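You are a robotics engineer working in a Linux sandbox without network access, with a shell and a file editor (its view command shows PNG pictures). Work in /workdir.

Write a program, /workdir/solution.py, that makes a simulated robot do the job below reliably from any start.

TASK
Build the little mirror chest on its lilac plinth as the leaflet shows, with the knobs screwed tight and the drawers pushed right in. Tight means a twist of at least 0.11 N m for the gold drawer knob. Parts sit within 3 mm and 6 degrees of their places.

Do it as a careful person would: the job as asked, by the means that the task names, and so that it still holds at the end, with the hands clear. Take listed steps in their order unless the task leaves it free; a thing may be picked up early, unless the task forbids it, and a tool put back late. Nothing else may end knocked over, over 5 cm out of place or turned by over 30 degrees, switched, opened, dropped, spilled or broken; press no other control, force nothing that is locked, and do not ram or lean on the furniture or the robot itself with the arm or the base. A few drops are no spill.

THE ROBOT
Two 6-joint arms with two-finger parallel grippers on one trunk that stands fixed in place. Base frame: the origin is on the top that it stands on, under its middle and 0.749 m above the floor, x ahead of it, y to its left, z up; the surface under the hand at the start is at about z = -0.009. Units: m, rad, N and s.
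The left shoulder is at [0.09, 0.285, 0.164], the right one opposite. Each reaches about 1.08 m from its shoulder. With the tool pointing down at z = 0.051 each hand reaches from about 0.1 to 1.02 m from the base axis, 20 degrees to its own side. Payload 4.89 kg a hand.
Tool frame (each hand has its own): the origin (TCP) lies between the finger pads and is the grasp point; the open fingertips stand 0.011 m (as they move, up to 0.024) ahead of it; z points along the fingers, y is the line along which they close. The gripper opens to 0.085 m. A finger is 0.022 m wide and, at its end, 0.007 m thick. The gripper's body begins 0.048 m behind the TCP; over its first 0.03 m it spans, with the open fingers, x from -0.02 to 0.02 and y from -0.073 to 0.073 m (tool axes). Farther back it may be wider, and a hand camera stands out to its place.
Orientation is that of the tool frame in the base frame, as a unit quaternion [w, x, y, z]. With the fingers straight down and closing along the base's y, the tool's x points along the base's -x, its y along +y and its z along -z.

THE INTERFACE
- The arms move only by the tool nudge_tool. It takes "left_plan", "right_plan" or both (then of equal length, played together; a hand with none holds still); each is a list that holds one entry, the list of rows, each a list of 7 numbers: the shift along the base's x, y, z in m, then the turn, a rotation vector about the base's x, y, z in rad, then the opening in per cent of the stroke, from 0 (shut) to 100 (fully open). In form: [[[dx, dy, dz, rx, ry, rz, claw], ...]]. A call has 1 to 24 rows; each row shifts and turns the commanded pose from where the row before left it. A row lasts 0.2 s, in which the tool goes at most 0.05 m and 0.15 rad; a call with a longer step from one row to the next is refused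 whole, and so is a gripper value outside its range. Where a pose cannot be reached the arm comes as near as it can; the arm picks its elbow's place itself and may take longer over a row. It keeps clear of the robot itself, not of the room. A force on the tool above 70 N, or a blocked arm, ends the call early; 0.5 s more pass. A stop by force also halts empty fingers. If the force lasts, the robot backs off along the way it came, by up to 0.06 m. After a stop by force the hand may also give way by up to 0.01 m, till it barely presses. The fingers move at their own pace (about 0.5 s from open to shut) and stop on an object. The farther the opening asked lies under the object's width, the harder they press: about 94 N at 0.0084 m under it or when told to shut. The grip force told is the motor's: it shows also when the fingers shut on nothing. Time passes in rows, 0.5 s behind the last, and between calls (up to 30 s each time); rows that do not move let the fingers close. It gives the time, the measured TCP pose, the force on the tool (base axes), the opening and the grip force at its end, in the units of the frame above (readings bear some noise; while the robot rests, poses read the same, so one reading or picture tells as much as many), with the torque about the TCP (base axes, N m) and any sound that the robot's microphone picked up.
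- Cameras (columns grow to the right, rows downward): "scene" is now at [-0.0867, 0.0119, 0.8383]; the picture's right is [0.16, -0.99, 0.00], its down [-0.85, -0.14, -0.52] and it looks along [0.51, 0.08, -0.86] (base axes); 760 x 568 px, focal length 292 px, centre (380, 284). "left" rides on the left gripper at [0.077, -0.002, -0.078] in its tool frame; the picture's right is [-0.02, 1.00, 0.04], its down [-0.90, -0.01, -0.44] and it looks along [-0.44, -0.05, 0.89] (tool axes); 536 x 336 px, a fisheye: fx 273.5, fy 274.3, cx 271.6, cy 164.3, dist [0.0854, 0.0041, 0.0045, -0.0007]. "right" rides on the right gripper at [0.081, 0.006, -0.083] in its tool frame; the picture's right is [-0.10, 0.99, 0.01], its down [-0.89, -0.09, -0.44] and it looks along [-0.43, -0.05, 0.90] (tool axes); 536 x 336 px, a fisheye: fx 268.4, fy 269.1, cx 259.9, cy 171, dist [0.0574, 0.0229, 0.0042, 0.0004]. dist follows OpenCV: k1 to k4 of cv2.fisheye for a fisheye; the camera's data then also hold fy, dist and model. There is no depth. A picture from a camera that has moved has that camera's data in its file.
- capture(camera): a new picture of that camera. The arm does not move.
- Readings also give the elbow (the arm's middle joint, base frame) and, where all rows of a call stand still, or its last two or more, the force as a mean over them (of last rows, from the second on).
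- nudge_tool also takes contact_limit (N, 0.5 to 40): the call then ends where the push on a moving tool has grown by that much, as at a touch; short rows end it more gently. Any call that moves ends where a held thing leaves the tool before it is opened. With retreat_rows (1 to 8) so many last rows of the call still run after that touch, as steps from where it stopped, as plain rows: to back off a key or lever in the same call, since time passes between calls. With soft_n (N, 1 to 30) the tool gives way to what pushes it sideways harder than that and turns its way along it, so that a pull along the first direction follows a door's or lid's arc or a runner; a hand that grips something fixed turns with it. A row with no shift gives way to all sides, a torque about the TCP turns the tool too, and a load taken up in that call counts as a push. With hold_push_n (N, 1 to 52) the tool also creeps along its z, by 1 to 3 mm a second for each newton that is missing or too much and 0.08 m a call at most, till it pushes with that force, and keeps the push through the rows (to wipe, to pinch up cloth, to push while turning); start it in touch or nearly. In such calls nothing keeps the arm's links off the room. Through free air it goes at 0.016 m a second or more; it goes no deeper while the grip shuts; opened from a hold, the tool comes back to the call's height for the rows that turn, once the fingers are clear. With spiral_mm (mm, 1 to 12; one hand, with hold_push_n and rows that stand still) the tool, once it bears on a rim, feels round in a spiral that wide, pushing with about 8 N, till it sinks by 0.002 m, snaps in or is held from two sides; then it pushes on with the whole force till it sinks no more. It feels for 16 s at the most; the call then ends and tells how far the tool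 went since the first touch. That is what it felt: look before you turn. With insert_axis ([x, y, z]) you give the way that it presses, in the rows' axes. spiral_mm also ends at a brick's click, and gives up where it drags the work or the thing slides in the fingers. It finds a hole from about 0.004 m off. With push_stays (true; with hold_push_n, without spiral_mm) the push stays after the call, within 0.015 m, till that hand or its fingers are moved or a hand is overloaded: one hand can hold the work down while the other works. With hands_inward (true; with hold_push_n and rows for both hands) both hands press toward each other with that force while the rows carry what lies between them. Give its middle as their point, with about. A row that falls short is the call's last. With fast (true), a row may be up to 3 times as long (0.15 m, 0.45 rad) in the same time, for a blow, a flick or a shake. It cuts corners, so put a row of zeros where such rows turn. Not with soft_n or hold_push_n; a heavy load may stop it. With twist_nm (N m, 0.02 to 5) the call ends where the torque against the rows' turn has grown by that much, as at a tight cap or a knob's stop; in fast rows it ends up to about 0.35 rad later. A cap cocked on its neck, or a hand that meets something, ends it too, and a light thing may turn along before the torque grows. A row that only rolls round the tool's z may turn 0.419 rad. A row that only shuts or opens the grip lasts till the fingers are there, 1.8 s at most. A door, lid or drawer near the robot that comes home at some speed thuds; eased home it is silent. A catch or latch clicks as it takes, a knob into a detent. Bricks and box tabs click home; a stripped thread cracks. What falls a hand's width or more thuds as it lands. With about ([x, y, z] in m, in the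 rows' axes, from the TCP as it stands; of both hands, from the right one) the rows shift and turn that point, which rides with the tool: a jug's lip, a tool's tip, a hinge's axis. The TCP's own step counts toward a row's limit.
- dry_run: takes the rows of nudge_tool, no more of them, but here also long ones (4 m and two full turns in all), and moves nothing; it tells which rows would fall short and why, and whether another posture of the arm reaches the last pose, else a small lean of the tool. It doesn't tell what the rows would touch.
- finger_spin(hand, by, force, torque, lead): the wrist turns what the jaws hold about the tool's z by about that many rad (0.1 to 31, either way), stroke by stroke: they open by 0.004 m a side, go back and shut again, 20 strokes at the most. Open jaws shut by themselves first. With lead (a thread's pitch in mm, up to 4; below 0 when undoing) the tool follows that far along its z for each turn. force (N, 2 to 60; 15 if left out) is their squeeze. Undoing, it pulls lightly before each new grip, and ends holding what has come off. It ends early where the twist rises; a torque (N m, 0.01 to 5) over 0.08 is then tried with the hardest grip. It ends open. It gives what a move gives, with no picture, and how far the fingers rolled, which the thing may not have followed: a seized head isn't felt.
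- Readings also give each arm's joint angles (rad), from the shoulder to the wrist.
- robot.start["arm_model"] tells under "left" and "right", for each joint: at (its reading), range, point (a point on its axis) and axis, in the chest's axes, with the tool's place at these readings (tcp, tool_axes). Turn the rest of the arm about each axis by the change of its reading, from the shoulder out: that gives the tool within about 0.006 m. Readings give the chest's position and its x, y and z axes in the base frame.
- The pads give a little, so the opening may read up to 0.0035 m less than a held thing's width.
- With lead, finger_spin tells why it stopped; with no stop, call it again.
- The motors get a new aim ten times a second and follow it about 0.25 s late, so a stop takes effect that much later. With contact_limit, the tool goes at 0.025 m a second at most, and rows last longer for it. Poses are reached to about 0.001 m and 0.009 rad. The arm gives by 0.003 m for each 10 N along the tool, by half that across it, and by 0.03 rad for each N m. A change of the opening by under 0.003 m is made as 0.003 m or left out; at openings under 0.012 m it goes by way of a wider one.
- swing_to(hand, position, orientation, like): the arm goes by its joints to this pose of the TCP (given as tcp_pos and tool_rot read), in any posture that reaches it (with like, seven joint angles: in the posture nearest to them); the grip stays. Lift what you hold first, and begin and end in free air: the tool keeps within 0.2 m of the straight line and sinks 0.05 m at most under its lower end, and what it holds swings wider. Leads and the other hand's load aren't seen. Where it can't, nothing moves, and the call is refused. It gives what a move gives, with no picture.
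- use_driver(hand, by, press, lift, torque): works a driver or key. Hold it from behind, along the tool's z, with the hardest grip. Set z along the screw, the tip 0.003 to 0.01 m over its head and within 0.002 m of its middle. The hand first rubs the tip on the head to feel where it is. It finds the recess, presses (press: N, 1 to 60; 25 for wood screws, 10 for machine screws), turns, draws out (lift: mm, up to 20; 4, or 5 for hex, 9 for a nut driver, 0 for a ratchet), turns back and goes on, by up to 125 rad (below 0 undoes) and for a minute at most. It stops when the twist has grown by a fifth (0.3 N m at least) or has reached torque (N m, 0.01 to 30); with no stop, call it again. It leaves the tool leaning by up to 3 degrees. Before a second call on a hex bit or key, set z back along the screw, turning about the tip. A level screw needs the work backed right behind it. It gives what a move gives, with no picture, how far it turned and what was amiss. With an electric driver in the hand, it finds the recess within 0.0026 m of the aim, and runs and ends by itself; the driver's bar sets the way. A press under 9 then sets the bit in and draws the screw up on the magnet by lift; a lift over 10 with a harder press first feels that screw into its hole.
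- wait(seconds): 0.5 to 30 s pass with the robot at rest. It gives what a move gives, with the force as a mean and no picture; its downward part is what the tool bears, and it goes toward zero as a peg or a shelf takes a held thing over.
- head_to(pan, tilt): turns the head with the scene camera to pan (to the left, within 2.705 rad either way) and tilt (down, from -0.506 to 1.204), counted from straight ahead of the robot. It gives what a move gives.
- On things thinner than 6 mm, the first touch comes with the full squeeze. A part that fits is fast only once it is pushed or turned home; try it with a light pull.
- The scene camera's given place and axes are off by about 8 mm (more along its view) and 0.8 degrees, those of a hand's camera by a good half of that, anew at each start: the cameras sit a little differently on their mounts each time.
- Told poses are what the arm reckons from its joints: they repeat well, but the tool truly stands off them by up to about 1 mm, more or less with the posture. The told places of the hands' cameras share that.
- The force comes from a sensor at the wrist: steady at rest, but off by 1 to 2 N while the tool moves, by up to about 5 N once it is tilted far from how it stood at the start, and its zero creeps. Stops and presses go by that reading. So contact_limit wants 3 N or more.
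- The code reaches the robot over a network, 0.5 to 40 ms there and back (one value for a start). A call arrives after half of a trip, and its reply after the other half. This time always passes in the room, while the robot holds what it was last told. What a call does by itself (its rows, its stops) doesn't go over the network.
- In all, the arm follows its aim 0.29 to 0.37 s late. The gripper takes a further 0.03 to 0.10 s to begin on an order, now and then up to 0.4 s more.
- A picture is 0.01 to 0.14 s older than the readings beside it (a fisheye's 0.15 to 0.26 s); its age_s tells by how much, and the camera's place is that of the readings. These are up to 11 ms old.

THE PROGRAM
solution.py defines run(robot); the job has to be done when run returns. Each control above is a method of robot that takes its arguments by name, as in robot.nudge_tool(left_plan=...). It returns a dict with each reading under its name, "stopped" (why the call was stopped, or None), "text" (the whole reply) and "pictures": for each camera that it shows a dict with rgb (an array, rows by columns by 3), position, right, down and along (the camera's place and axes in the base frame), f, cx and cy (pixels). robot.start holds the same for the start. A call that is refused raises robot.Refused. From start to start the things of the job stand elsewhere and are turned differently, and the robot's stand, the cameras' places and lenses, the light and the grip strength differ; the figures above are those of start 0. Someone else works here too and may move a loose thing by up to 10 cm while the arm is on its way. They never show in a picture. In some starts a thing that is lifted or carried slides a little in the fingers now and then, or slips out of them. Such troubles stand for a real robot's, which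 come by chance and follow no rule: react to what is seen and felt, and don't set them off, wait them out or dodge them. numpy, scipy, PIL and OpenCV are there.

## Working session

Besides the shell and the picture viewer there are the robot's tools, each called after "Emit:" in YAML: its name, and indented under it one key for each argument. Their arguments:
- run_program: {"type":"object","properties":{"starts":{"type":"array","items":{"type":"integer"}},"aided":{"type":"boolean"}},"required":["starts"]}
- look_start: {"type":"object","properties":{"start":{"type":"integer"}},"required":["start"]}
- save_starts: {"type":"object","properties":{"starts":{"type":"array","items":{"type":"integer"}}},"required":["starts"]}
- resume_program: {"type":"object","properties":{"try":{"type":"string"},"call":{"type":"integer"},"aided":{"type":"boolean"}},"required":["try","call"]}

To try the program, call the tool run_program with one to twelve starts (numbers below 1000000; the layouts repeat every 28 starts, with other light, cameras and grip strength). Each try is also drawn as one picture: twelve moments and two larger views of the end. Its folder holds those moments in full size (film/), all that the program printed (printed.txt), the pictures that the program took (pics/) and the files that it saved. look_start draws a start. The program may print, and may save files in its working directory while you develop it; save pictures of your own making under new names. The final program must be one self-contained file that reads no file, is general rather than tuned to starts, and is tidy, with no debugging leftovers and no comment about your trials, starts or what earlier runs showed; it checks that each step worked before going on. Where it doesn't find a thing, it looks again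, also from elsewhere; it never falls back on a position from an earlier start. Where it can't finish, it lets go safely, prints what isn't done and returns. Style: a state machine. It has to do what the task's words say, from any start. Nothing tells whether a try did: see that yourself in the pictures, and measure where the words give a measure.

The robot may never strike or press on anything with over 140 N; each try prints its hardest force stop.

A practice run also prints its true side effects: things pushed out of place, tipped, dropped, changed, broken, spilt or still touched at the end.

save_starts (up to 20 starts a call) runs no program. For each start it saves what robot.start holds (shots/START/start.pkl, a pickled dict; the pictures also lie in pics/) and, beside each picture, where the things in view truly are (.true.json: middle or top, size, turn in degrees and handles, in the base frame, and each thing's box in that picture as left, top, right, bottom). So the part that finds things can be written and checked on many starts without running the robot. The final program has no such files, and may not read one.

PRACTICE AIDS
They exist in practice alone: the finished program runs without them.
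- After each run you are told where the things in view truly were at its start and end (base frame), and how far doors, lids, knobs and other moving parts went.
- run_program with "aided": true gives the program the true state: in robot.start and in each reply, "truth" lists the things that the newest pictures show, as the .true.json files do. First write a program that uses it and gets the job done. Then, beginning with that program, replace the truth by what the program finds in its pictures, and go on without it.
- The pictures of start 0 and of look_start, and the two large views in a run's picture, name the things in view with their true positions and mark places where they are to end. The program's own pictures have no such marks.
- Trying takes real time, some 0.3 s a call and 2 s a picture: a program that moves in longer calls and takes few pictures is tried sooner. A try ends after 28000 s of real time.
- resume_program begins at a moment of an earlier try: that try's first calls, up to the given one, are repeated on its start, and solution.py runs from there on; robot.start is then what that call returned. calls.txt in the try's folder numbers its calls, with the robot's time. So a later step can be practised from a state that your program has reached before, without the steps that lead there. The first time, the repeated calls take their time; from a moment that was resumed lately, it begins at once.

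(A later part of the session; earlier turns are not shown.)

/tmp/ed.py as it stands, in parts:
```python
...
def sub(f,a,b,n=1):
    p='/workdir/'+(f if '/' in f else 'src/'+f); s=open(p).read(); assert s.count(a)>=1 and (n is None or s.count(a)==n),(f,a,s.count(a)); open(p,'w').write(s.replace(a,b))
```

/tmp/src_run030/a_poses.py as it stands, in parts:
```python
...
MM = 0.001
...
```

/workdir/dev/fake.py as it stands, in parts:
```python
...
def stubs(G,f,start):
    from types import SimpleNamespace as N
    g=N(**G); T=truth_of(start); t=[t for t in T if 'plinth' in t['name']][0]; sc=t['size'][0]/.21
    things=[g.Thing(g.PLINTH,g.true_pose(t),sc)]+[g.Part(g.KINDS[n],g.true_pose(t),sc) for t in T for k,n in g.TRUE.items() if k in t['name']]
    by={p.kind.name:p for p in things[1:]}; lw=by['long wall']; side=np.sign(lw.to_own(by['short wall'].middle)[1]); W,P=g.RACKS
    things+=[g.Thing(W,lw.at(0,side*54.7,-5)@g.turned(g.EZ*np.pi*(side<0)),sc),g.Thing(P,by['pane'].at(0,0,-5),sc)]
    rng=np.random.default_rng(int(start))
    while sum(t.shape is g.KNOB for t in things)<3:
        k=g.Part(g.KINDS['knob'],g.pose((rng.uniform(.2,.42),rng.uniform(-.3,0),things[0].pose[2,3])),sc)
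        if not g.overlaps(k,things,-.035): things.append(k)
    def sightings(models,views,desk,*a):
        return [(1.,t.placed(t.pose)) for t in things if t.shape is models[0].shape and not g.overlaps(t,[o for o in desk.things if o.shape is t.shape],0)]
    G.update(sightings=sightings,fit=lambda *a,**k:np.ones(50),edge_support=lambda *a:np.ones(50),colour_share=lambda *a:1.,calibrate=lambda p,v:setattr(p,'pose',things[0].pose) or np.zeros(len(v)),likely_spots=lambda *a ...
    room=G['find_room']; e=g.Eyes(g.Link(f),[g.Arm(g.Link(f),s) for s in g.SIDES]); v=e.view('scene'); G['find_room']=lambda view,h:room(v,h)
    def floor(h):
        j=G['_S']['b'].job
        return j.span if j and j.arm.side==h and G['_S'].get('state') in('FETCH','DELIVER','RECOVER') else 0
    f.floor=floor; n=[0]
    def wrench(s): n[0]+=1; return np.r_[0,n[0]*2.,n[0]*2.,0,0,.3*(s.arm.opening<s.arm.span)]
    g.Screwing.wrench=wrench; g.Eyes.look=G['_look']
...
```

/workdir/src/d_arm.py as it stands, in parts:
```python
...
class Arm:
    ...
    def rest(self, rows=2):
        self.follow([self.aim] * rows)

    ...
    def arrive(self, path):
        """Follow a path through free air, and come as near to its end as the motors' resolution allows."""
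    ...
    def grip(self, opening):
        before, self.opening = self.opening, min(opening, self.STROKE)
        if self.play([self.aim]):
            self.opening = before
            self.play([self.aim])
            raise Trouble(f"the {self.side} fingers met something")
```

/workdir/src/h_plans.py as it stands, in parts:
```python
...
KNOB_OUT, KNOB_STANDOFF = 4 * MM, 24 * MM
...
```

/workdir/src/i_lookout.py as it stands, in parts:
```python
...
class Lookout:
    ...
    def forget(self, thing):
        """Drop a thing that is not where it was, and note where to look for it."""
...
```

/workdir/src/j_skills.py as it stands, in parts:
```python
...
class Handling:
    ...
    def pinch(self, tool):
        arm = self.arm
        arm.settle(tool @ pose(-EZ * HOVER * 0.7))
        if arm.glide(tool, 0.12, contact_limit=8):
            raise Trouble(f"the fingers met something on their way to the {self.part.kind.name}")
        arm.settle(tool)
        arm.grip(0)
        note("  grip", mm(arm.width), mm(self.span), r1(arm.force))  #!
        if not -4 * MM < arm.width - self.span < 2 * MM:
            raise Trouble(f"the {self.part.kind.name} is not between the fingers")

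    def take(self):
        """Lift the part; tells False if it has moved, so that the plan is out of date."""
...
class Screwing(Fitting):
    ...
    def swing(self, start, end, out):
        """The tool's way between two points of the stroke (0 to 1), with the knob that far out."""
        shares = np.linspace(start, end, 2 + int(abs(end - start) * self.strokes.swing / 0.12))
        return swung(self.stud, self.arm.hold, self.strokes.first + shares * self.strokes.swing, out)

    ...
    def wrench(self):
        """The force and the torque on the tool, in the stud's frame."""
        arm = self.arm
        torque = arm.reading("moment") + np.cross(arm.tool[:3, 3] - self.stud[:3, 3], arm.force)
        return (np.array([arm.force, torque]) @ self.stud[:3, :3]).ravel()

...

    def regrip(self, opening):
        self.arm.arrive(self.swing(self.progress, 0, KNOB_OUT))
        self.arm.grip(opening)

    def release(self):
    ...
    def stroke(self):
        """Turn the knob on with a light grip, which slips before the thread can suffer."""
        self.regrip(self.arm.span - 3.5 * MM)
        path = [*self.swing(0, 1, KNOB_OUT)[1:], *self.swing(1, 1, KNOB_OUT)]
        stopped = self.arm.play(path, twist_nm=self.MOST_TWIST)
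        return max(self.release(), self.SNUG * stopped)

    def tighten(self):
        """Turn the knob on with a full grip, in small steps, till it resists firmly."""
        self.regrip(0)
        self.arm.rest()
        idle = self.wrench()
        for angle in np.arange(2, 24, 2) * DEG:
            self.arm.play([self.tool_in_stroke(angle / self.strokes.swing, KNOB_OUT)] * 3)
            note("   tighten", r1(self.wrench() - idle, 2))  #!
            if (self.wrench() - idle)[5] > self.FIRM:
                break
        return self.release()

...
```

```bash
cd /workdir; cat src/k_builder.py; cat src/i_lookout.py
```

```text
# ------------------------------------------------------------------ the state machine

class State(enum.Enum):
    SURVEY = "find the room and the plinth, and calibrate the cameras"
    SEARCH = "find the parts that are not accounted for"
    CHOOSE = "plan what to do next"
    FETCH = "take the planned part"
    DELIVER = "fit it, or set it down, drag the plinth or push a drawer"
    CHECK = "see that the part sits in its place"
    INSPECT = "look the finished chest over"
    RECOVER = "get the hands clear after a step has failed"
    GIVE_UP = "let go safely"
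    FINISH = "park the arms and report"


class Builder:
    """Each state has a method of its name, which does the work and tells the next state."""

    MOST_SETBACKS, MOST_JOBS, MOST_PUSHES, FAIR_COST = 8, 20, 5, 9
    FITTINGS = {"drawer": Sliding, "knob": Screwing}
    ENCLOSED = "long wall", "short wall", "pane"

    def __init__(self, robot):
        self.link = Link(robot)
        self.desk = Desk([Arm(self.link, side) for side in SIDES])
        self.lookout = Lookout(self.link, self.desk)
        self.site, self.job, self.failed, self.moved = None, None, [], []
        self.setbacks = self.jobs = self.record = 0

    @property
    def chest(self):
        return self.lookout.chest

    def run(self, state=State.SURVEY):
        while state:
            checkpoint(self, state.name)  #!
            try:
                state = getattr(self, state.name.lower())()
            except Trouble as trouble:
                print(f"{state.name}: {trouble}")
                note("TROUBLE", trouble)  #!
                self.setbacks += 1
                state = State.RECOVER if self.setbacks <= self.MOST_SETBACKS else State.GIVE_UP

    def survey(self):
        for arm in self.desk.arms:
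            parking = self.desk.parkings[arm][0]
            if not self.desk.reach(arm, parking):
                arm.follow(arm.linkage.sweep(arm.aim, parking))
        self.lookout.find_plinth()
        return State.SEARCH

    def search(self):
        self.lookout.search()
        if not self.chest.named("top")[0].part:
            self.site = Site(self.desk, self.chest)
        if self.lookout.lacking:
            raise Trouble("not found: " + ", ".join(kind.name for kind in self.lookout.lacking))
        return State.CHOOSE

    def choose(self):
        chest, lookout = self.chest, self.lookout
        wanted = KINDS.values() if lookout.searches < 2 else [place.kind for place in chest.open[:1]]
        if lookout.gaps or not self.site or any(lookout.missing(kind) for kind in wanted):
            return State.SEARCH
        self.jobs += 1
        if self.jobs > self.MOST_JOBS:
            return State.GIVE_UP
        if self.job and self.job.arm.load:
            return State.DELIVER
        if self.site.reached or chest.named("top")[0].part:
            self.site.pose = chest.plinth.pose
        self.job = self.setting_aside(self.site.astray()) or self.closing() or self.clearing() or self.shifting() or self.fitting()
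        if not self.job:
            return State.INSPECT
        note("plan", type(self.job).__name__, self.job.part.kind.name, self.job.arm.side, self.job.plan.cost, "tilt", self.job.plan.grip.tilt / DEG)  #!
        return State.DELIVER if isinstance(self.job, (Pushing, Dragging)) else State.FETCH

    def closing(self):
        """The job of pushing in a drawer that stands out, if there is one."""
        for place in self.chest.named("drawer"):
            if place.part and self.chest.standing_out(place) > 1.2 * MM and place.pushes < self.MOST_PUSHES:
                plan = cheapest(drawer_pushes(self.desk, self.chest, place))
                return Pushing(self.lookout, plan) if plan else self.setting_aside(self.site.in_front())
        return None

    def clearing(self):
        """The job of moving a part that would be in the chest's way, if there is one."""
        return None if self.chest.places[1].part else self.setting_aside(self.site.in_the_way())

    def shifting(self):
        """The job of dragging the plinth to its site, once the long wall is in to hold it by."""
        site = self.site
        plan = self.chest.places[0].part and not site.reached and not site.in_the_path() and site.drag()
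        return Dragging(self.lookout, plan) if plan else None

    def fitting(self):
        """The job of fitting the leaflet's next part or, failing that, of making room for it."""
        if not self.chest.open:
            return None
        kind = self.chest.open[0].kind
        parts = [part for part in self.lookout.loose if part.kind is kind]
        takes = [take for part in parts for take in self.takes(part, kind.grips)]
        plans = (cheapest(put_in(self.desk, self.chest, take, place) for take in takes)
                 for place in self.chest.open if place.kind is kind)
        plan = next(filter(None, plans), None)
        if not plan or plan.cost > self.FAIR_COST:
            near = [other for other in self.site.movable if any(overlaps(other, [part], -0.08) for part in parts)]
            room = cheapest(Site.puts(self.desk, self.chest, self.chest.open[0]))
            ahead = [] if room and room.cost < self.FAIR_COST / 2 else self.site.in_front()
            job = self.setting_aside(ahead + parts + near + self.site.in_front() * (not plan))
            if job:
                return job
        if not plan:
            self.moved = []
            raise Trouble(f"there is no way to fit the {kind.name}")
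        return self.FITTINGS.get(kind.name, Seating)(self.lookout, plan)

    def takes(self, part, grips):
        """The ways to take a part; those that are like a plan that has failed cost more."""
        return [plan._replace(cost=plan.cost + sum(1 + (plan.grip is old.grip) + 2 * (plan.part is old.part)
                                                   for old in self.failed if plan.arm is old.arm))
                for plan in picks(self.desk, part, itertools.product(self.desk.arms, grips))]

    def setting_aside(self, parts):
        """The job of moving the first of these parts that can be moved and has not just been."""
        plans = (self.site.set_aside(part, self.takes(part, part.all_grips))
                 for part in dict.fromkeys(parts) if part not in self.moved)
        return next((Handling(self.lookout, plan) for plan in plans if plan), None)

    def fetch(self):
        return State.DELIVER if self.job.take() else State.CHOOSE

    def deliver(self):
        self.job.deliver()
        if self.job.part.upright:
            self.moved.append(self.job.part)
        return State.CHECK if self.job.place else State.CHOOSE

    def check(self):
        place, lookout = self.job.place, self.lookout
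        views = [self.job.look()]
        if place.kind.name in ("top", "knob") or not lookout.is_seated(place, views):
            views += lookout.look_round(place.part.middle, (-1, 1))
            if place.host:
                lookout.is_seated(place.host, views)
            if lookout.is_seated(place, views) is False:
                place.part = None
                raise Trouble(f"the {place.kind.name} does not sit in its place")
        if len(self.chest.things) > self.record:
            self.record, self.setbacks, self.jobs, self.failed, self.moved = len(self.chest.things), 0, 0, [], []
        return State.CHOOSE

    def inspect(self):
        chest = self.chest
        views = self.lookout.look_round(chest.plinth.at(0, -10, 90)[:3, 3], (-1, 0, 1))
        for place in chest.places:
            if place.kind.name not in self.ENCLOSED and self.lookout.is_seated(place, views) is False:
                place.fault = "does not sit in its place"
        if self.closing():
            return State.CHOOSE
        for place in chest.named("drawer"):
            if chest.standing_out(place) > 2.5 * MM:
                place.fault = "is not pushed right in"
        return State.FINISH

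    def recover(self):
        if self.job:
            self.failed.append(self.job.plan)
            self.job.break_off()
        for arm in self.desk.arms:
            self.desk.loosen(arm)
        if self.job and self.job.arm.load and self.setbacks % 2 == 0:
            self.job.put_back()
        if self.job and not self.job.arm.load:
            self.job = None
        return State.CHOOSE if self.chest else State.SURVEY

    def give_up(self):
        for step in (self.job.break_off, self.job.put_back, self.job.lower) if self.job else ():
            with contextlib.suppress(Trouble):
                step()
            if not self.job.arm.load:
                break
        return State.FINISH

    def finish(self):
        for arm in self.desk.arms:
            with contextlib.suppress(Trouble):
                self.desk.travel(arm, self.desk.parkings[arm][0])
        places = self.chest.places if self.chest else Chest(None).places
        faults = [f"a {place.kind.name} {place.fault if place.part else 'is not fitted'}"
                  for place in places if place.fault or not place.part]
        print("Not done: " + "; ".join(faults) + "." if faults else "The chest is built.")


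def run(robot):
    Builder(robot).run()


# ------------------------------------------------------------------ looking

class Lookout:
    """Moves the cameras about and keeps the model of the desk and the chest up to date."""

    REGION = np.array([[-0.06, -0.52], [0.74, 0.62]])
    STATIONS = np.array([(0.25, -0.37, 0), (0.44, -0.41, 0), (0.6, -0.32, 0), (0.42, -0.16, 0), (0.29, -0.02, 0), (0.13, -0.13, 0)])
    # distance, roll, tilt, lean, right, down
    CALIBRATION = ((0.24, -145, 0, 0, 0, 5), (0.24, -85, 30, 180, -20, 10), (0.24, -15, 35, -90, 0, 0),
                   (0.22, -15, 40, 180, 0, 15), (0.24, 30, 35, 90, 10, 15), (0.21, 65, 0, 0, -15, 15),
                   (0.24, 120, 0, 0, 0, 0))

    def __init__(self, link, desk):
        self.link, self.desk, self.eyes = link, desk, Eyes(link, desk.arms)
        self.chest, self.gaps, self.searches = None, [], 0

    @property
    def loose(self):
        """The parts that are neither in the chest nor in a hand."""
        taken = self.chest.things + [arm.load for arm in self.desk.arms]
        return [thing for thing in self.desk.things if isinstance(thing, Part) and thing not in taken]

    def missing(self, kind):
        return len(self.chest.named(kind.name)) - sum(thing.shape is kind.shape for thing in self.desk.things)

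    @property
    def lacking(self):
        return [kind for kind in KINDS.values() if self.missing(kind)]

    def forget(self, thing):
        """Drop a thing that is not where it was, and note where to look for it."""
        note("forget", getattr(getattr(thing, "kind", 0), "name", "rack"), mm(thing.middle, 0))  #!
        self.desk.things.remove(thing)
        self.gaps.append(thing.middle * [1, 1, 0])
        for place in self.chest.places:
            if place.part is thing:
                place.part = None

    # ---- taking pictures

    def safe(self, arm, tools, hands=(None,)):
        """Those of the poses that are clear, also of these other hands, once raised above unknown things."""
        load = arm.load and arm.load.placed(arm.hold)
        tools = np.array([self.desk.lifted(tool, 0.012, arm.width, load) for tool in tools])
        for hand in hands:
            tools = tools[self.desk.clearance(arm, tools, arm.width if load else arm.STROKE, load, hand) > 0.015]
        return tools

    def viewpoints(self, arm, point, offset, hands=(None,)):
        """The safe poses in which the hand's camera looks at the point from that offset, easiest first."""
        tools = facing(point + offset, heading(np.arange(8) * np.pi / 4), -offset) @ inverse(self.eyes.mounts[arm])
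        strain = norm(arm.linkage.solve(tools)[0] - arm.joints) + 3 * tools[:, 2, 2]
        return self.safe(arm, tools[np.argsort(strain)], hands)

    def look_between_fingers(self, arm):
        if not arm.load and arm.opening < arm.STROKE:
            arm.grip(arm.STROKE)
        return self.eyes.look(arm.side)

    def look_from(self, arm, tools):
        """A view from the first of the poses that the arm can get to, or None."""
        for tool in tools[:3]:
            if self.desk.reach(arm, tool):
                return self.look_between_fingers(arm)
        return None

    def look_at(self, point, offset, arm=None):
        """A view of the point from about that offset, by the given arm if it can, else by the other."""
        arm = arm or min(self.desk.arms, key=lambda arm: norm(point - arm.linkage.base) + bool(arm.load))
        for slant, arm in itertools.product((1, 0.5, 0), (arm, self.desk.other(arm))):
            view = self.look_from(arm, self.viewpoints(arm, point, norm(offset) * unit(offset * [slant, slant, 1])))
            if view:
                return view
        return None

    def look_down(self, point, height, arm=None):
        """A view of a point on the desk, from above or, near the desk's borders, from farther in."""
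        point = np.r_[point[:2], self.desk.height]
        inward = np.r_[(0.28, 0) - point[:2], 0]
        for pull in (0.15, 0.5):
            view = self.look_at(point + pull * inward / 2, EZ * height + pull * inward / 2, arm)
            if view:
                return [view]
        return []

    def look_about(self, point, distance):
        """Views of a point on the desk from above and from all sides."""
        sides = heading(np.arange(4) * np.pi / 2 + self.desk.chance.uniform(0, np.pi))
        views = (self.look_at(np.r_[point[:2], self.desk.height], distance * unit(EZ + 0.6 * side)) for side in (0, *sides))
        return list(filter(None, views))

    def look_round(self, point, sides):
        """Views of a point of the chest from above its front, from each of the sides (-1 to 1)."""
        offsets = [self.chest.plinth.pose[:3, :3] @ unit([0.7 * side, -0.8, 0.9]) * 0.22 for side in sides]
        arm = min(self.desk.arms, key=lambda arm: norm(arm.aim[:3, 3] - point))
        return [view for view in (self.look_at(point, offset, arm) for offset in offsets) if view]

    # ---- the first look round

    def find_plinth(self):
        """Find the room and the plinth, and calibrate the cameras on the plinth."""
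        desk = self.desk
        self.link.call("head_to", pan=desk.chance.uniform(-0.08, 0.08), tilt=1.05)
        scene = self.eyes.look("scene")
        desk.set_room(*find_room(scene, desk.height))
        lids = likely_spots([scene], PLINTH.high[:2], desk.height + 0.01, self.REGION)[:2]
        hints = sorted((lid[:3, 3] for _, lid in lids), key=lambda hint: norm(hint - (0.27, 0.05, 0)))
        for hint in [*hints, *self.STATIONS[::-1], *self.STATIONS * [1, -1, 1]]:
            views, region = self.look_down(hint, 0.3), around(hint, 0.13)
            found = [pair for scale in (0.92, 0.97, 1.02) if views
                     for pair in sightings([Thing(PLINTH, pose(), scale)], views, desk, region, 1, slack(5, 4, 10, 1))]
            score, plinth = max(found, key=lambda pair: pair[0], default=(0, None))
            note("plinth?", mm(hint, 0), [round(pair[0], 2) for pair in found])  #!
            if score > 0.58:
                plinth.pose = levelled(plinth.pose, desk.height)
                self.calibrate_on(plinth, [scene])
                desk.things, desk.height = [plinth], plinth.pose[2, 3]
                desk.set_room(*find_room(scene, desk.height))
                self.chest = Chest(plinth)
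                return
        raise Trouble("the plinth was not found")

    def calibrate_on(self, plinth, views):
        for arm in sorted(self.desk.arms, key=lambda arm: norm(arm.aim[:3, 3] - plinth.middle)):
            for distance, roll, tilt, *rest in self.CALIBRATION:
                tools = [self.eyes.aiming(arm, plinth.middle, distance, roll, tilt * part, *rest)
                         for part in (1, 0.7, 0.4, 0)]
                views += filter(None, [self.look_from(arm, self.safe(arm, tools))])
        errors = calibrate(plinth, views)
        note("cal", r1(errors, 2), round(plinth.scale, 4), mm(plinth.pose[:3, 3]))  #!
        if len(views) < 6 or (errors > 0.5).sum() > 1:
            raise Trouble("the views of the plinth do not agree")

    # ---- searching

    def search(self):
        """Look about where things went missing and then, if the kit is not complete, all over the desk."""
        self.searches += 1
        gaps, self.gaps = self.gaps[:2], []
        for gap in gaps:
            views = self.look_about(gap, 0.3)
            self.take_stock(views)
            for kind in self.lacking:
                self.find_fallen(kind, views, around(gap, 0.17))
        if self.lacking or not gaps:
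            shift = self.desk.chance.uniform(-0.04, 0.04, 3) * (len(self.desk.things) > 1)
            views = [view for arm, station in itertools.product(self.desk.arms, self.STATIONS)
                     for view in self.look_down(station * arm.linkage.mirror + shift, 0.34, arm)]
            self.take_stock(views)
            for kind in self.lacking:
                self.find_parts(kind, views)
            for kind in self.lacking:
                self.find_fallen(kind, views, self.REGION)
        self.gaps = []

    def take_stock(self, views):
        if not views:
            raise Trouble("the desk could not be looked at")
        self.find_chest(views)
        self.notice_gaps(views)
        self.find_racks(views)

    def find_chest(self, views):
        """Find the chest anew if it is not where it was."""
        chest, top = self.chest, self.chest.named("top")[0].part
        things = sorted(chest.things, key=lambda thing: thing is not top)
        near = best_views(things[0], views, self.desk.things)
        if seen_share(things[0], near[0], ()) < 0.7 or self.track_chest(near) > 0.5:
            return
        models = [thing.placed(inverse(chest.plinth.pose) @ thing.pose) for thing in things]
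        for score, found in sightings(models, views, self.desk.among([]), self.REGION, 3)[:1]:
            note("chest anew?", score, mm(found.middle, 0))  #!
            if score > 0.5:
                move_all(things, found.pose @ inverse(things[0].pose))

    def notice_gaps(self, views):
        """Forget the things that the views should show well, but don't."""
        for thing in self.desk.without(self.chest.plinth, *(arm.load for arm in self.desk.arms)).things:
            others, trial = self.desk.without(thing).things, thing.placed(thing.pose)
            near = [view for view in views if norm(view.eye - thing.middle) < 0.42 and seen_share(thing, view, others) > 0.6]
            if near and all(likeness(trial, [view], others) < 0.5 for view in near):
                near = best_views(trial, near, others)
                fit([trial], near, others, slack(3, 3, 1))
                note(" doubt", getattr(getattr(thing, "kind", 0), "name", "rack"), likeness(trial, near, others))  #!
                if likeness(trial, near, others) < 0.38:
                    self.forget(thing)

    def find_racks(self, views):
        desk = self.desk
        for shape in RACKS:
            rack, *parts = full_rack(shape, self.chest.scale)
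            known = [thing for thing in desk.things if thing.shape is shape]
            if not known:
                found = sightings([rack, *(part for part in parts if self.missing(part.kind))], views, desk, self.REGION, 3)
                note("racks", [(round(score, 2), mm(thing.middle[:2], 0)) for score, thing in found])  #!
                known = [thing for score, thing in found[:1] if score > 0.43]
                desk.things += known
            expected = [part.placed(rack.pose @ part.pose) for rack in known for part in parts]
            expected = [part for part in expected if self.missing(part.kind) and not overlaps(part, self.loose, -2 * MM)]
            for part in expected:
                score = pin_down([part], views, desk.things + expected, [slack(2, 16 if part.shape is POST else 1), slack(6, 3, 2, 14)])
                note(" in rack", part.kind.name, score)  #!
                self.admit(part, score, 0.45)

    def find_parts(self, kind, views):
        """Find parts that stand upright on the desk."""
        desk = self.desk
        found = sightings([Part(kind, pose(), self.chest.scale)], views, desk, self.REGION, 3 * self.missing(kind) + 1)
        note("found", kind.name, [(round(score, 2), mm(part.middle[:2], 0)) for score, part in found if score > 0.25])  #!
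        for score, part in found:
            if not overlaps(part, desk.things, 3 * MM):
                self.admit(part, score, 0.33)

    def admit(self, part, score, least):
        """Add a sighted part to the known things: at once if it is plain in the first search, else after a closer look."""
        if self.missing(part.kind) and score > 0.6 and self.searches == 1:
            self.desk.things.append(part)
        elif self.missing(part.kind) and score > least:
            self.confirm(part)

    def find_fallen(self, kind, views, region):
        """Find parts that may lie any way up."""
        desk, model, spots = self.desk, Part(kind, pose(), self.chest.scale), []
        for score, guess in fallen_sightings(model, views, desk, region):
            if score < 0.33 or not self.missing(kind) or len(spots) > 2:
                break
            if all(norm(guess.middle - spot) > 0.03 for spot in spots):
                spots.append(guess.middle)
                self.confirm(guess)

    def confirm(self, guess):
        """Look at a likely part from all sides, and add it to the known things if it is there."""
        desk, views = self.desk, self.look_about(guess.middle, 0.22)
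        found = [(rating(guess, views, desk), guess)]
        if found[0][0] < 0.7:
            found += fallen_sightings(guess, views, desk, around(guess.middle, guess.shape.radius + 0.03))
        part = max(found, key=lambda pair: pair[0])[1]
        score = rating(part, views, desk, part.look_alikes)
        note("confirm", part.kind.name, mm(guess.middle, 0), found[0][0], score, mm(part.middle, 0), r1(part.pose[2, :3], 2))  #!
        if score > 0.55:
            desk.things.append(part)

    # ---- keeping track

    def track_chest(self, views, but=None):
        """Fit the chest as a whole; tells the share of its edges that was seen."""
        plinth, things = self.chest.plinth, self.chest.things
        move_all(things, levelled(plinth.pose, self.desk.height) @ inverse(plinth.pose))
        start, fitted = plinth.pose, [thing for thing in things if thing is not but]
        seen = locate(fitted, views, self.desk.things, [slack(1.5, 0.7), slack(7, 3.5), slack(20, 9)])
        if seen < 0.45:
            move_all(fitted, start @ inverse(plinth.pose))
        move_all(set(things) - set(fitted), plinth.pose @ inverse(start))
        note("  chest", seen, rel(start, plinth.pose))  #!
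        return seen

    def see_chest(self, views, but=None):
        if self.track_chest(views, but) < 0.45:
            self.gaps.append(self.chest.plinth.middle)
            raise Trouble("the chest is not where it was")

    def see_part(self, part, views, *slacks):
        """Fit a part by itself; one that is not there is forgotten."""
        start = part.pose
        locate([part], views, self.desk.things, slacks)
        support = edge_support([part], views, self.desk.things)
        note("  part", part.kind.name, share(support), len(support), likeness(part, views, self.desk.things), rel(start, part.pose))  #!
        if len(support) < 20:
            part.pose = start
        elif likeness(part, views, self.desk.things) < 0.4:
            self.forget(part)
            raise Trouble(f"the {part.kind.name} is not where it was")

    def find_groove(self, post, arm):
        """Look at one face of an upright post after the other, and turn its model to where the groove shows."""
        turns, others, supports = spins(post.pose[:3, 3], 4), self.desk.without(post).things, []
        for turn in turns:
            trial = post.placed(turn @ post.pose)
            view = self.look_at(post.middle, 0.2 * unit(trial.pose[:3, 0] + 1.3 * EZ), arm) or self.eyes.look(arm.side)
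            fit([trial], [view], others, slack(2, 2, 1, 0.7))
            supports.append(groove_support(trial, view, others))
            if supports[-1] > 0.6:
                break
        note("  groove", r1(supports, 2))  #!
        post.pose, post.examined = turns[np.argmax(supports)] @ post.pose, True

    def look_across(self, arm, point, way):
        """The other hand's view of the arm's load near that point, along the line on which the fingers close.

        That hand keeps clear of the way (poses) that the arm is to go.
        The arms reckon a little differently, so the view is shifted to agree about the chest.
        """
        other, chest, across = self.desk.other(arm), self.chest, unit(arm.tool[:3, 1] * [1, 1, 0])
        across = across * np.copysign(1, across @ (other.linkage.base - point))
        offsets = [0.26 * unit(turned(turn * DEG * EZ)[:3, :3] @ across * side + rise * EZ)
                   for turn, rise in ((0, 0.8), (30, 0.8), (-30, 0.8), (40, 1.3), (-40, 1.3)) for side in (1, -1)]
        hands = [hand_at(tool, arm.width + RELEASE_GAP) for tool in (arm.tool, *way)]
        for tool in (tool for offset in offsets for tool in self.viewpoints(other, point, offset, hands)[:1]):
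            if self.desk.withdraw(other, tool):
                view, start = self.look_between_fingers(other), chest.plinth.pose
                self.see_chest([view])
                back = start @ inverse(chest.plinth.pose)
                move_all(chest.things, back)
                view.told = back @ view.told
                return [view]
        return []

    def see_load(self, arm, views):
        """Find how the part sits in the fingers."""
        arm.load.pose = arm.tool @ arm.hold
        slacks = [np.r_[np.array([shift, 0.6, shift]) * MM, np.array([0.7, turn, 0.7]) * DEG]
                  for shift, turn in ((1.5, 1.5), (6, 6), (12, 18))]
        start = arm.hold  #!
        seen = locate([arm.load], views, self.chest.things, slacks, arm.tool @ pose(EZ * 0.01),
                      enough=0.9 if len(views) > 1 else 0.7)
        note("  load", seen, len(views), rel(pose(), inverse(arm.tool) @ arm.load.pose @ inverse(start)))  #!
        if seen < 0.42:
            raise Trouble(f"the {arm.load.kind.name} has shifted too far in the fingers")
        arm.hold = inverse(arm.tool) @ arm.load.pose
        for view in views:
            view.held = {arm.load: copy.copy(arm.load)}

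    def is_seated(self, place, views):
        """Whether a placed part is in its seat (a drawer may stand out of it); None if the views don't show it."""
        self.see_chest(views, but=place.part)
        part, model = place.part, self.chest.model(place)
        if len(edge_support([part], views, self.desk.things)) < 20:
            return None
        if place.host:
            part.pose = model.pose @ pose(EZ * self.chest.standing_out(place.host))
        seen = locate([part], views, self.desk.things, [slack(1.5, 1, 1.5, 0.7), slack(5, 3, 7, 3)])
        mouths = part.kind.tips + EZ * part.kind.depth
        misses = (part.to_world(mouths) - model.to_world(mouths)) @ model.pose[:3, :3]
        note("  seated?", part.kind.name, len(views), seen, mm(norm(misses[:, :2]).max()), mm(misses[:, 2].max()), rel(model.pose, part.pose))  #!
        deep = bool(place.host) or misses[:, 2].max() < (0.04 if part.kind.name == "drawer" else 2.4 * MM)
        seated = bool(seen > 0.3 and norm(misses[:, :2]).max() < 4 * MM and deep)
        if seated:
            part.pose = model.pose @ pose(EZ * misses[:, 2].mean() * (part.kind.name == "drawer"))
        return seated
```

```bash
cd /workdir; cat dev/hooks.py; cat dev/ed.py; cat dev/sum.py
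```

```text
# ---- development hooks
import pickle,time,io,base64,zlib,traceback,os
np.set_printoptions(suppress=True,linewidth=220,legacy="1.25")
_G=globals(); _S=dict(calls=0,n=0,link=None)
def _names(): return {**{k:v for k,v in _G.items() if isinstance(v,(type,Shape))and not k.startswith('_') and k!='Rotation'},**{'kind '+k:v for k,v in KINDS.items()}}
def _dump(b):
    ids={id(v):k for k,v in _names().items()}; ids[id(b.link.robot)]='robot'; f=io.BytesIO()
    class P(pickle.Pickler):
        def persistent_id(s,o): return ids.get(id(o)) or ('none' if isinstance(o,View) else None)
    r=b.link.readings; b.link.readings={k:v for k,v in r.items() if k not in('pictures',)}
    P(f).dump(b); b.link.readings=r; return zlib.compress(f.getvalue())
def _load(data,robot):
    N={**_names(),'robot':robot,'none':None}
    class U(pickle.Unpickler):
        def persistent_load(s,k): return N[k]
    b=U(io.BytesIO(zlib.decompress(data))).load()
    for t in b.desk.things: t.shape=next((s for s in RACKS if np.allclose(s.high,t.shape.high)),t.shape)
    for t in b.desk.things: t.__dict__.setdefault('examined',False)
    b.lookout.__dict__.setdefault('searches',2)
    return b
def mm(v,d=1): return np.round(np.asarray(v,float)*1000,d).tolist()
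def r1(v,d=1): return np.round(np.asarray(v,float),d).tolist()
def rel(a,b):
    s=step_between(pose(),inverse(a)@b); return mm(s[:3])+r1(s[3:]/DEG)
def note(*a):
    with open('log.txt','a') as f: print('%5.0f #%d'%(_S['link'].readings['time'] if _S['link'] else 0,_S['calls']),*[round(float(x),2) if isinstance(x,(float,np.floating)) else x for x in a],file=f)
def said(r): return ' | '.join(l for l in r.get('text','').split('\n') if l.strip() and not l.startswith(('time','left_','right_','chest','head','left joints','right joints','taken')))
_call=Link.call
def _counted(self,control,**k):
    _S['link']=self; _S['calls']+=1; r=_call(self,control,**k); t=said(r)
    if t: note('   said:',t.replace('the force on the tool changed by as much as was asked','TOUCH').replace("; the commanded pose now lies on the row's line, as far along as the tool got",'')[:300])
    return r
Link.call=_counted
_look=Eyes.look
def _kept(self,name):
    v=_look(self,name); os.makedirs('.',exist_ok=True); v.number=_S['calls']
    with open('shots.pkl','ab') as f:
        P=dict(v.picture); P['rgb']=cv2.imencode('.png',np.asarray(P['rgb']))[1]
        pickle.dump((v.number,name,{**{k:x for k,x in self.link.readings.items() if k not in('pictures','arm_model','text')},'pictures':{name:P}},_dump(_S['b']) if 'b' in _S else None),f)
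    return v
Eyes.look=_kept
def checkpoint(b,state):
    _S.update(b=b,state=state); note('==',state)
    with open('states.pkl','ab') as f: pickle.dump((_S['calls'],state,_dump(b)),f)
def restore(robot):
    calls,state,data=pickle.loads(base64.b64decode(RESUME)); b=_load(data,robot); _S.update(calls=calls,b=b,link=b.link); b.link.readings.update(robot.start); return b,state
TRUE={'short':'short wall','long':'long wall','chest top':'top','floral':'drawer','post':'post','pane':'pane','rail':'rail','knob':'knob'}
def true_pose(t): return pose([*t['centre'][:2],t['foot_top_z'][0]])@turned(EZ*t['yaw']*DEG)
def why(d,arm,T,width,**k):
    q,m=arm.linkage.solve(T[None]); c=d.clearance(arm,T,width,**k)[0]
    if m[0]<=0: return 'reach %s'%r1(q[0],2)
    gaps,things,beside=Desk.last; names=['desk','desk-wrist']+[n+x for n in [['pole','plateL','plateR','corner','leaflet'][d.fixtures.index(t)] if t in d.fixtures else 'hand2' if t is beside else getattr(getattr(t,'kind',0),'name','rack/plinth') for t in things] for x in('','-arm')]+['hand-self','hand-other','arm-other','wrist-self','hand-wrist']
    i=int(np.argmin([g.min() for g in gaps])); return '%s[%d] %.0f'%(names[i],gaps[i].argmin(),c*1000) if c<.03 else 'ok'
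def no_way(d,arm,goal):
    w=max(arm.width,arm.opening); load=arm.load and arm.load.placed(arm.hold); o=d.other(arm)
    for n,T in(('from',arm.aim),('to',goal)):
        note('no way',arm.side,n,mm(T[:3,3],0),r1(T[:3,2]),[why(d,arm,d.lifted(T,h,w,load),w,load=load) for h in(-1,.012,.06,.135)],'| beside',why(d,arm,T,w,load=load,beside=o.hand),len(d.refuges(arm,T)))
    note('no way: other can go',[d.route(o,p,arm.hand) is not None for p in d.refuges(arm,[goal,arm.aim])[:4]],o.busy)
import re
def sub(f,a,b,n=1):
    p='/workdir/'+(f if '/' in f else 'src/'+f); s=open(p).read(); assert s.count(a)>=1 and (n is None or s.count(a)==n),(f,a,s.count(a)); open(p,'w').write(s.replace(a,b))
"""compact summary of runs: python3 dev/sum.py '025_*'"""
import sys,re,ast,glob
for run in sys.argv[1:]:
  for d in sorted(glob.glob(f'/workdir/runs/{run}')):
    out=[]; ev=[]; cur=''
    for l in open(d+'/log.txt'):
        w=l.split(); L=[ast.literal_eval(x) for x in re.findall(r'\[[-0-9., e]*\]',l)] if w[2] in('load','part','chest','seated?') else []
        if w[2]=='plan': cur=w[4]; out.append({'Handling':'~','Dragging':'DRAG','Pushing':'push'}.get(w[3],'')+(w[4][:2] if w[3] not in('Dragging','Pushing') else ''))
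        elif w[2]=='lined': out[-1]+='.'
        elif w[2]=='spiral': out[-1]+='@'
        elif w[2]=='TROUBLE': ev.append(w[1]+' !'+' '.join(w[3:])[:70]); out and out.__setitem__(-1,out[-1]+'!')
        elif w[2]=='load' and (max(map(abs,L[0][:3]))>2 or max(map(abs,L[0][3:]))>2 or float(w[3])<.6): ev.append(f'{w[1]} load {cur} {w[3]}/{w[4]} {L[0][0]},{L[0][2]},{L[0][4]}d')
        elif w[2]=='part' and (max(map(abs,L[0][:3]))>4 or max(map(abs,L[0][3:]))>6 and cur!='knob'): ev.append(f'{w[1]} part {cur} {L[0][:2]},{L[0][5]}d')
        elif w[2]=='chest' and L and len(L[0])>5 and max(map(abs,L[0][:3]))>5: ev.append(f'{w[1]} chest {L[0][:2]},{L[0][5]}d')
        elif w[2] in('forget',) or 'anew' in l: ev.append(' '.join(w[1:])[:50])
        elif w[2]=='said:' and re.search('heard|leant|struck|left the tool|blocked|above 70|slid',l): ev.append(w[1]+' '+' '.join(w[3:])[:80])
    print(d.split('_')[-1],w[0]+'s',' '.join(out)); 
    for e in ev[:int(__import__('os').environ.get('N',8))]: print('    ',e)
```

```bash
cd /workdir; ls runs/030_start21; cat runs/030_start21/printed.txt | head -20; grep -n "tighten\|stroke" runs/030_start21/log.txt | tail -22
```

```text
calls.txt
film
film.png
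log.txt
pics
printed.txt
shots.pkl
solution.py
states.pkl
SEARCH: not found: top
SEARCH: not found: top
DELIVER: the chest is not where it was
The chest is built.
487: 2503 #1356    stroke 1.0 [-0.19, 0.2, -0.05, -0.04, -0.02, 0.04]
488: 2510 #1360    stroke 1.0 [0.21, -0.1, 1.1, 0.07, 0.06, -0.01]
489: 2518 #1365    stroke 1.0 [0.43, 0.1, 0.33, -0.03, 0.05, -0.04]
490: 2525 #1369    stroke 1.0 [1.19, 0.6, 1.68, 0.02, -0.0, 0.02]
491: 2531 #1373    stroke 1.0 [-0.34, 0.7, 0.11, -0.04, -0.01, 0.03]
492: 2539 #1377    stroke 1.0 [0.72, -0.2, 0.41, -0.03, 0.01, 0.02]
493: 2549 #1383    stroke 1.0 [0.62, -0.1, 1.11, 0.03, -0.02, 0.08]
494: 2559 #1389    stroke 1.0 [0.64, -0.6, 0.7, 0.08, 0.02, 0.03]
495: 2567 #1393    stroke 1.0 [0.32, -0.6, 0.71, 0.05, 0.02, 0.09]
496: 2575 #1397    stroke 1.0 [0.31, -4.1, 1.12, 0.08, 0.02, 0.11]
497: 2581 #1401    tighten [2.48, 0.5, -0.34, -0.08, -0.06, 0.06]
498: 2582 #1402    tighten [0.74, 2.7, 2.18, -0.1, 0.05, 0.25]
499: 2584 #1403    tighten [3.08, 1.3, 0.13, -0.03, -0.01, 0.24]
500: 2585 #1404    tighten [2.7, 0.6, 0.75, -0.03, 0.0, 0.24]
501: 2586 #1405    tighten [3.54, -1.1, 1.09, -0.09, 0.01, 0.15]
502: 2588 #1406    tighten [3.74, 0.2, 1.46, 0.11, 0.06, 0.14]
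503: 2589 #1407    tighten [3.78, 0.3, 0.22, 0.03, -0.07, 0.07]
504: 2590 #1408    tighten [3.31, -0.1, 0.41, 0.07, -0.05, 0.02]
505: 2592 #1409    tighten [0.82, 0.5, 0.02, 0.0, -0.04, 0.06]
506: 2593 #1410    tighten [-0.06, 1.0, -1.26, -0.16, -0.12, 0.08]
507: 2594 #1411    tighten [3.68, 0.2, -0.53, -0.05, -0.02, 0.09]
508: 2595 #1412    stroke 0.55 [3.28, -0.8, -0.23, -0.01, 0.04, 0.32]
```

```bash
cd /workdir/dev; python3 - <<'E'
from ed import sub
sub('j_skills.py','''        if not -4 * MM < arm.width - self.span < 2 * MM:
''','''        if not -4 * MM < arm.width - self.span < 2 * MM:
            if self.part in self.lookout.loose:
                self.lookout.forget(self.part)
''')
sub('j_skills.py','''    def regrip(self, opening):
        self.arm.arrive(self.swing(self.progress, 0, KNOB_OUT))
        self.arm.grip(opening)
''','''    def swing_back(self):
        self.arm.arrive(self.swing(self.progress, 0, KNOB_OUT))
''')
sub('j_skills.py','''        self.regrip(self.arm.span - 3.5 * MM)
''','''        self.swing_back()
        self.arm.grip(self.arm.span - 3.5 * MM)
''')
sub('j_skills.py','''        self.regrip(0)
        self.arm.rest()
        idle = self.wrench()
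''','''        self.swing_back()
        self.arm.rest()
        idle = self.wrench()
        self.arm.grip(0)
''')
sub('dev/fake.py',"seen_share=lambda *a:1.)","seen_share=lambda *a:1.,groove_support=lambda *a:1.,rating=lambda *a:1.)")
E
cd ..; (time dev/fakes.sh $(seq 0 10) 39 $(seq 12 27)) 2>&1 | cut -c1-200
```

```text
Still running in the background as job /tmp/bash_jobs.1000/23e91d45c68a (pid 11171).
```

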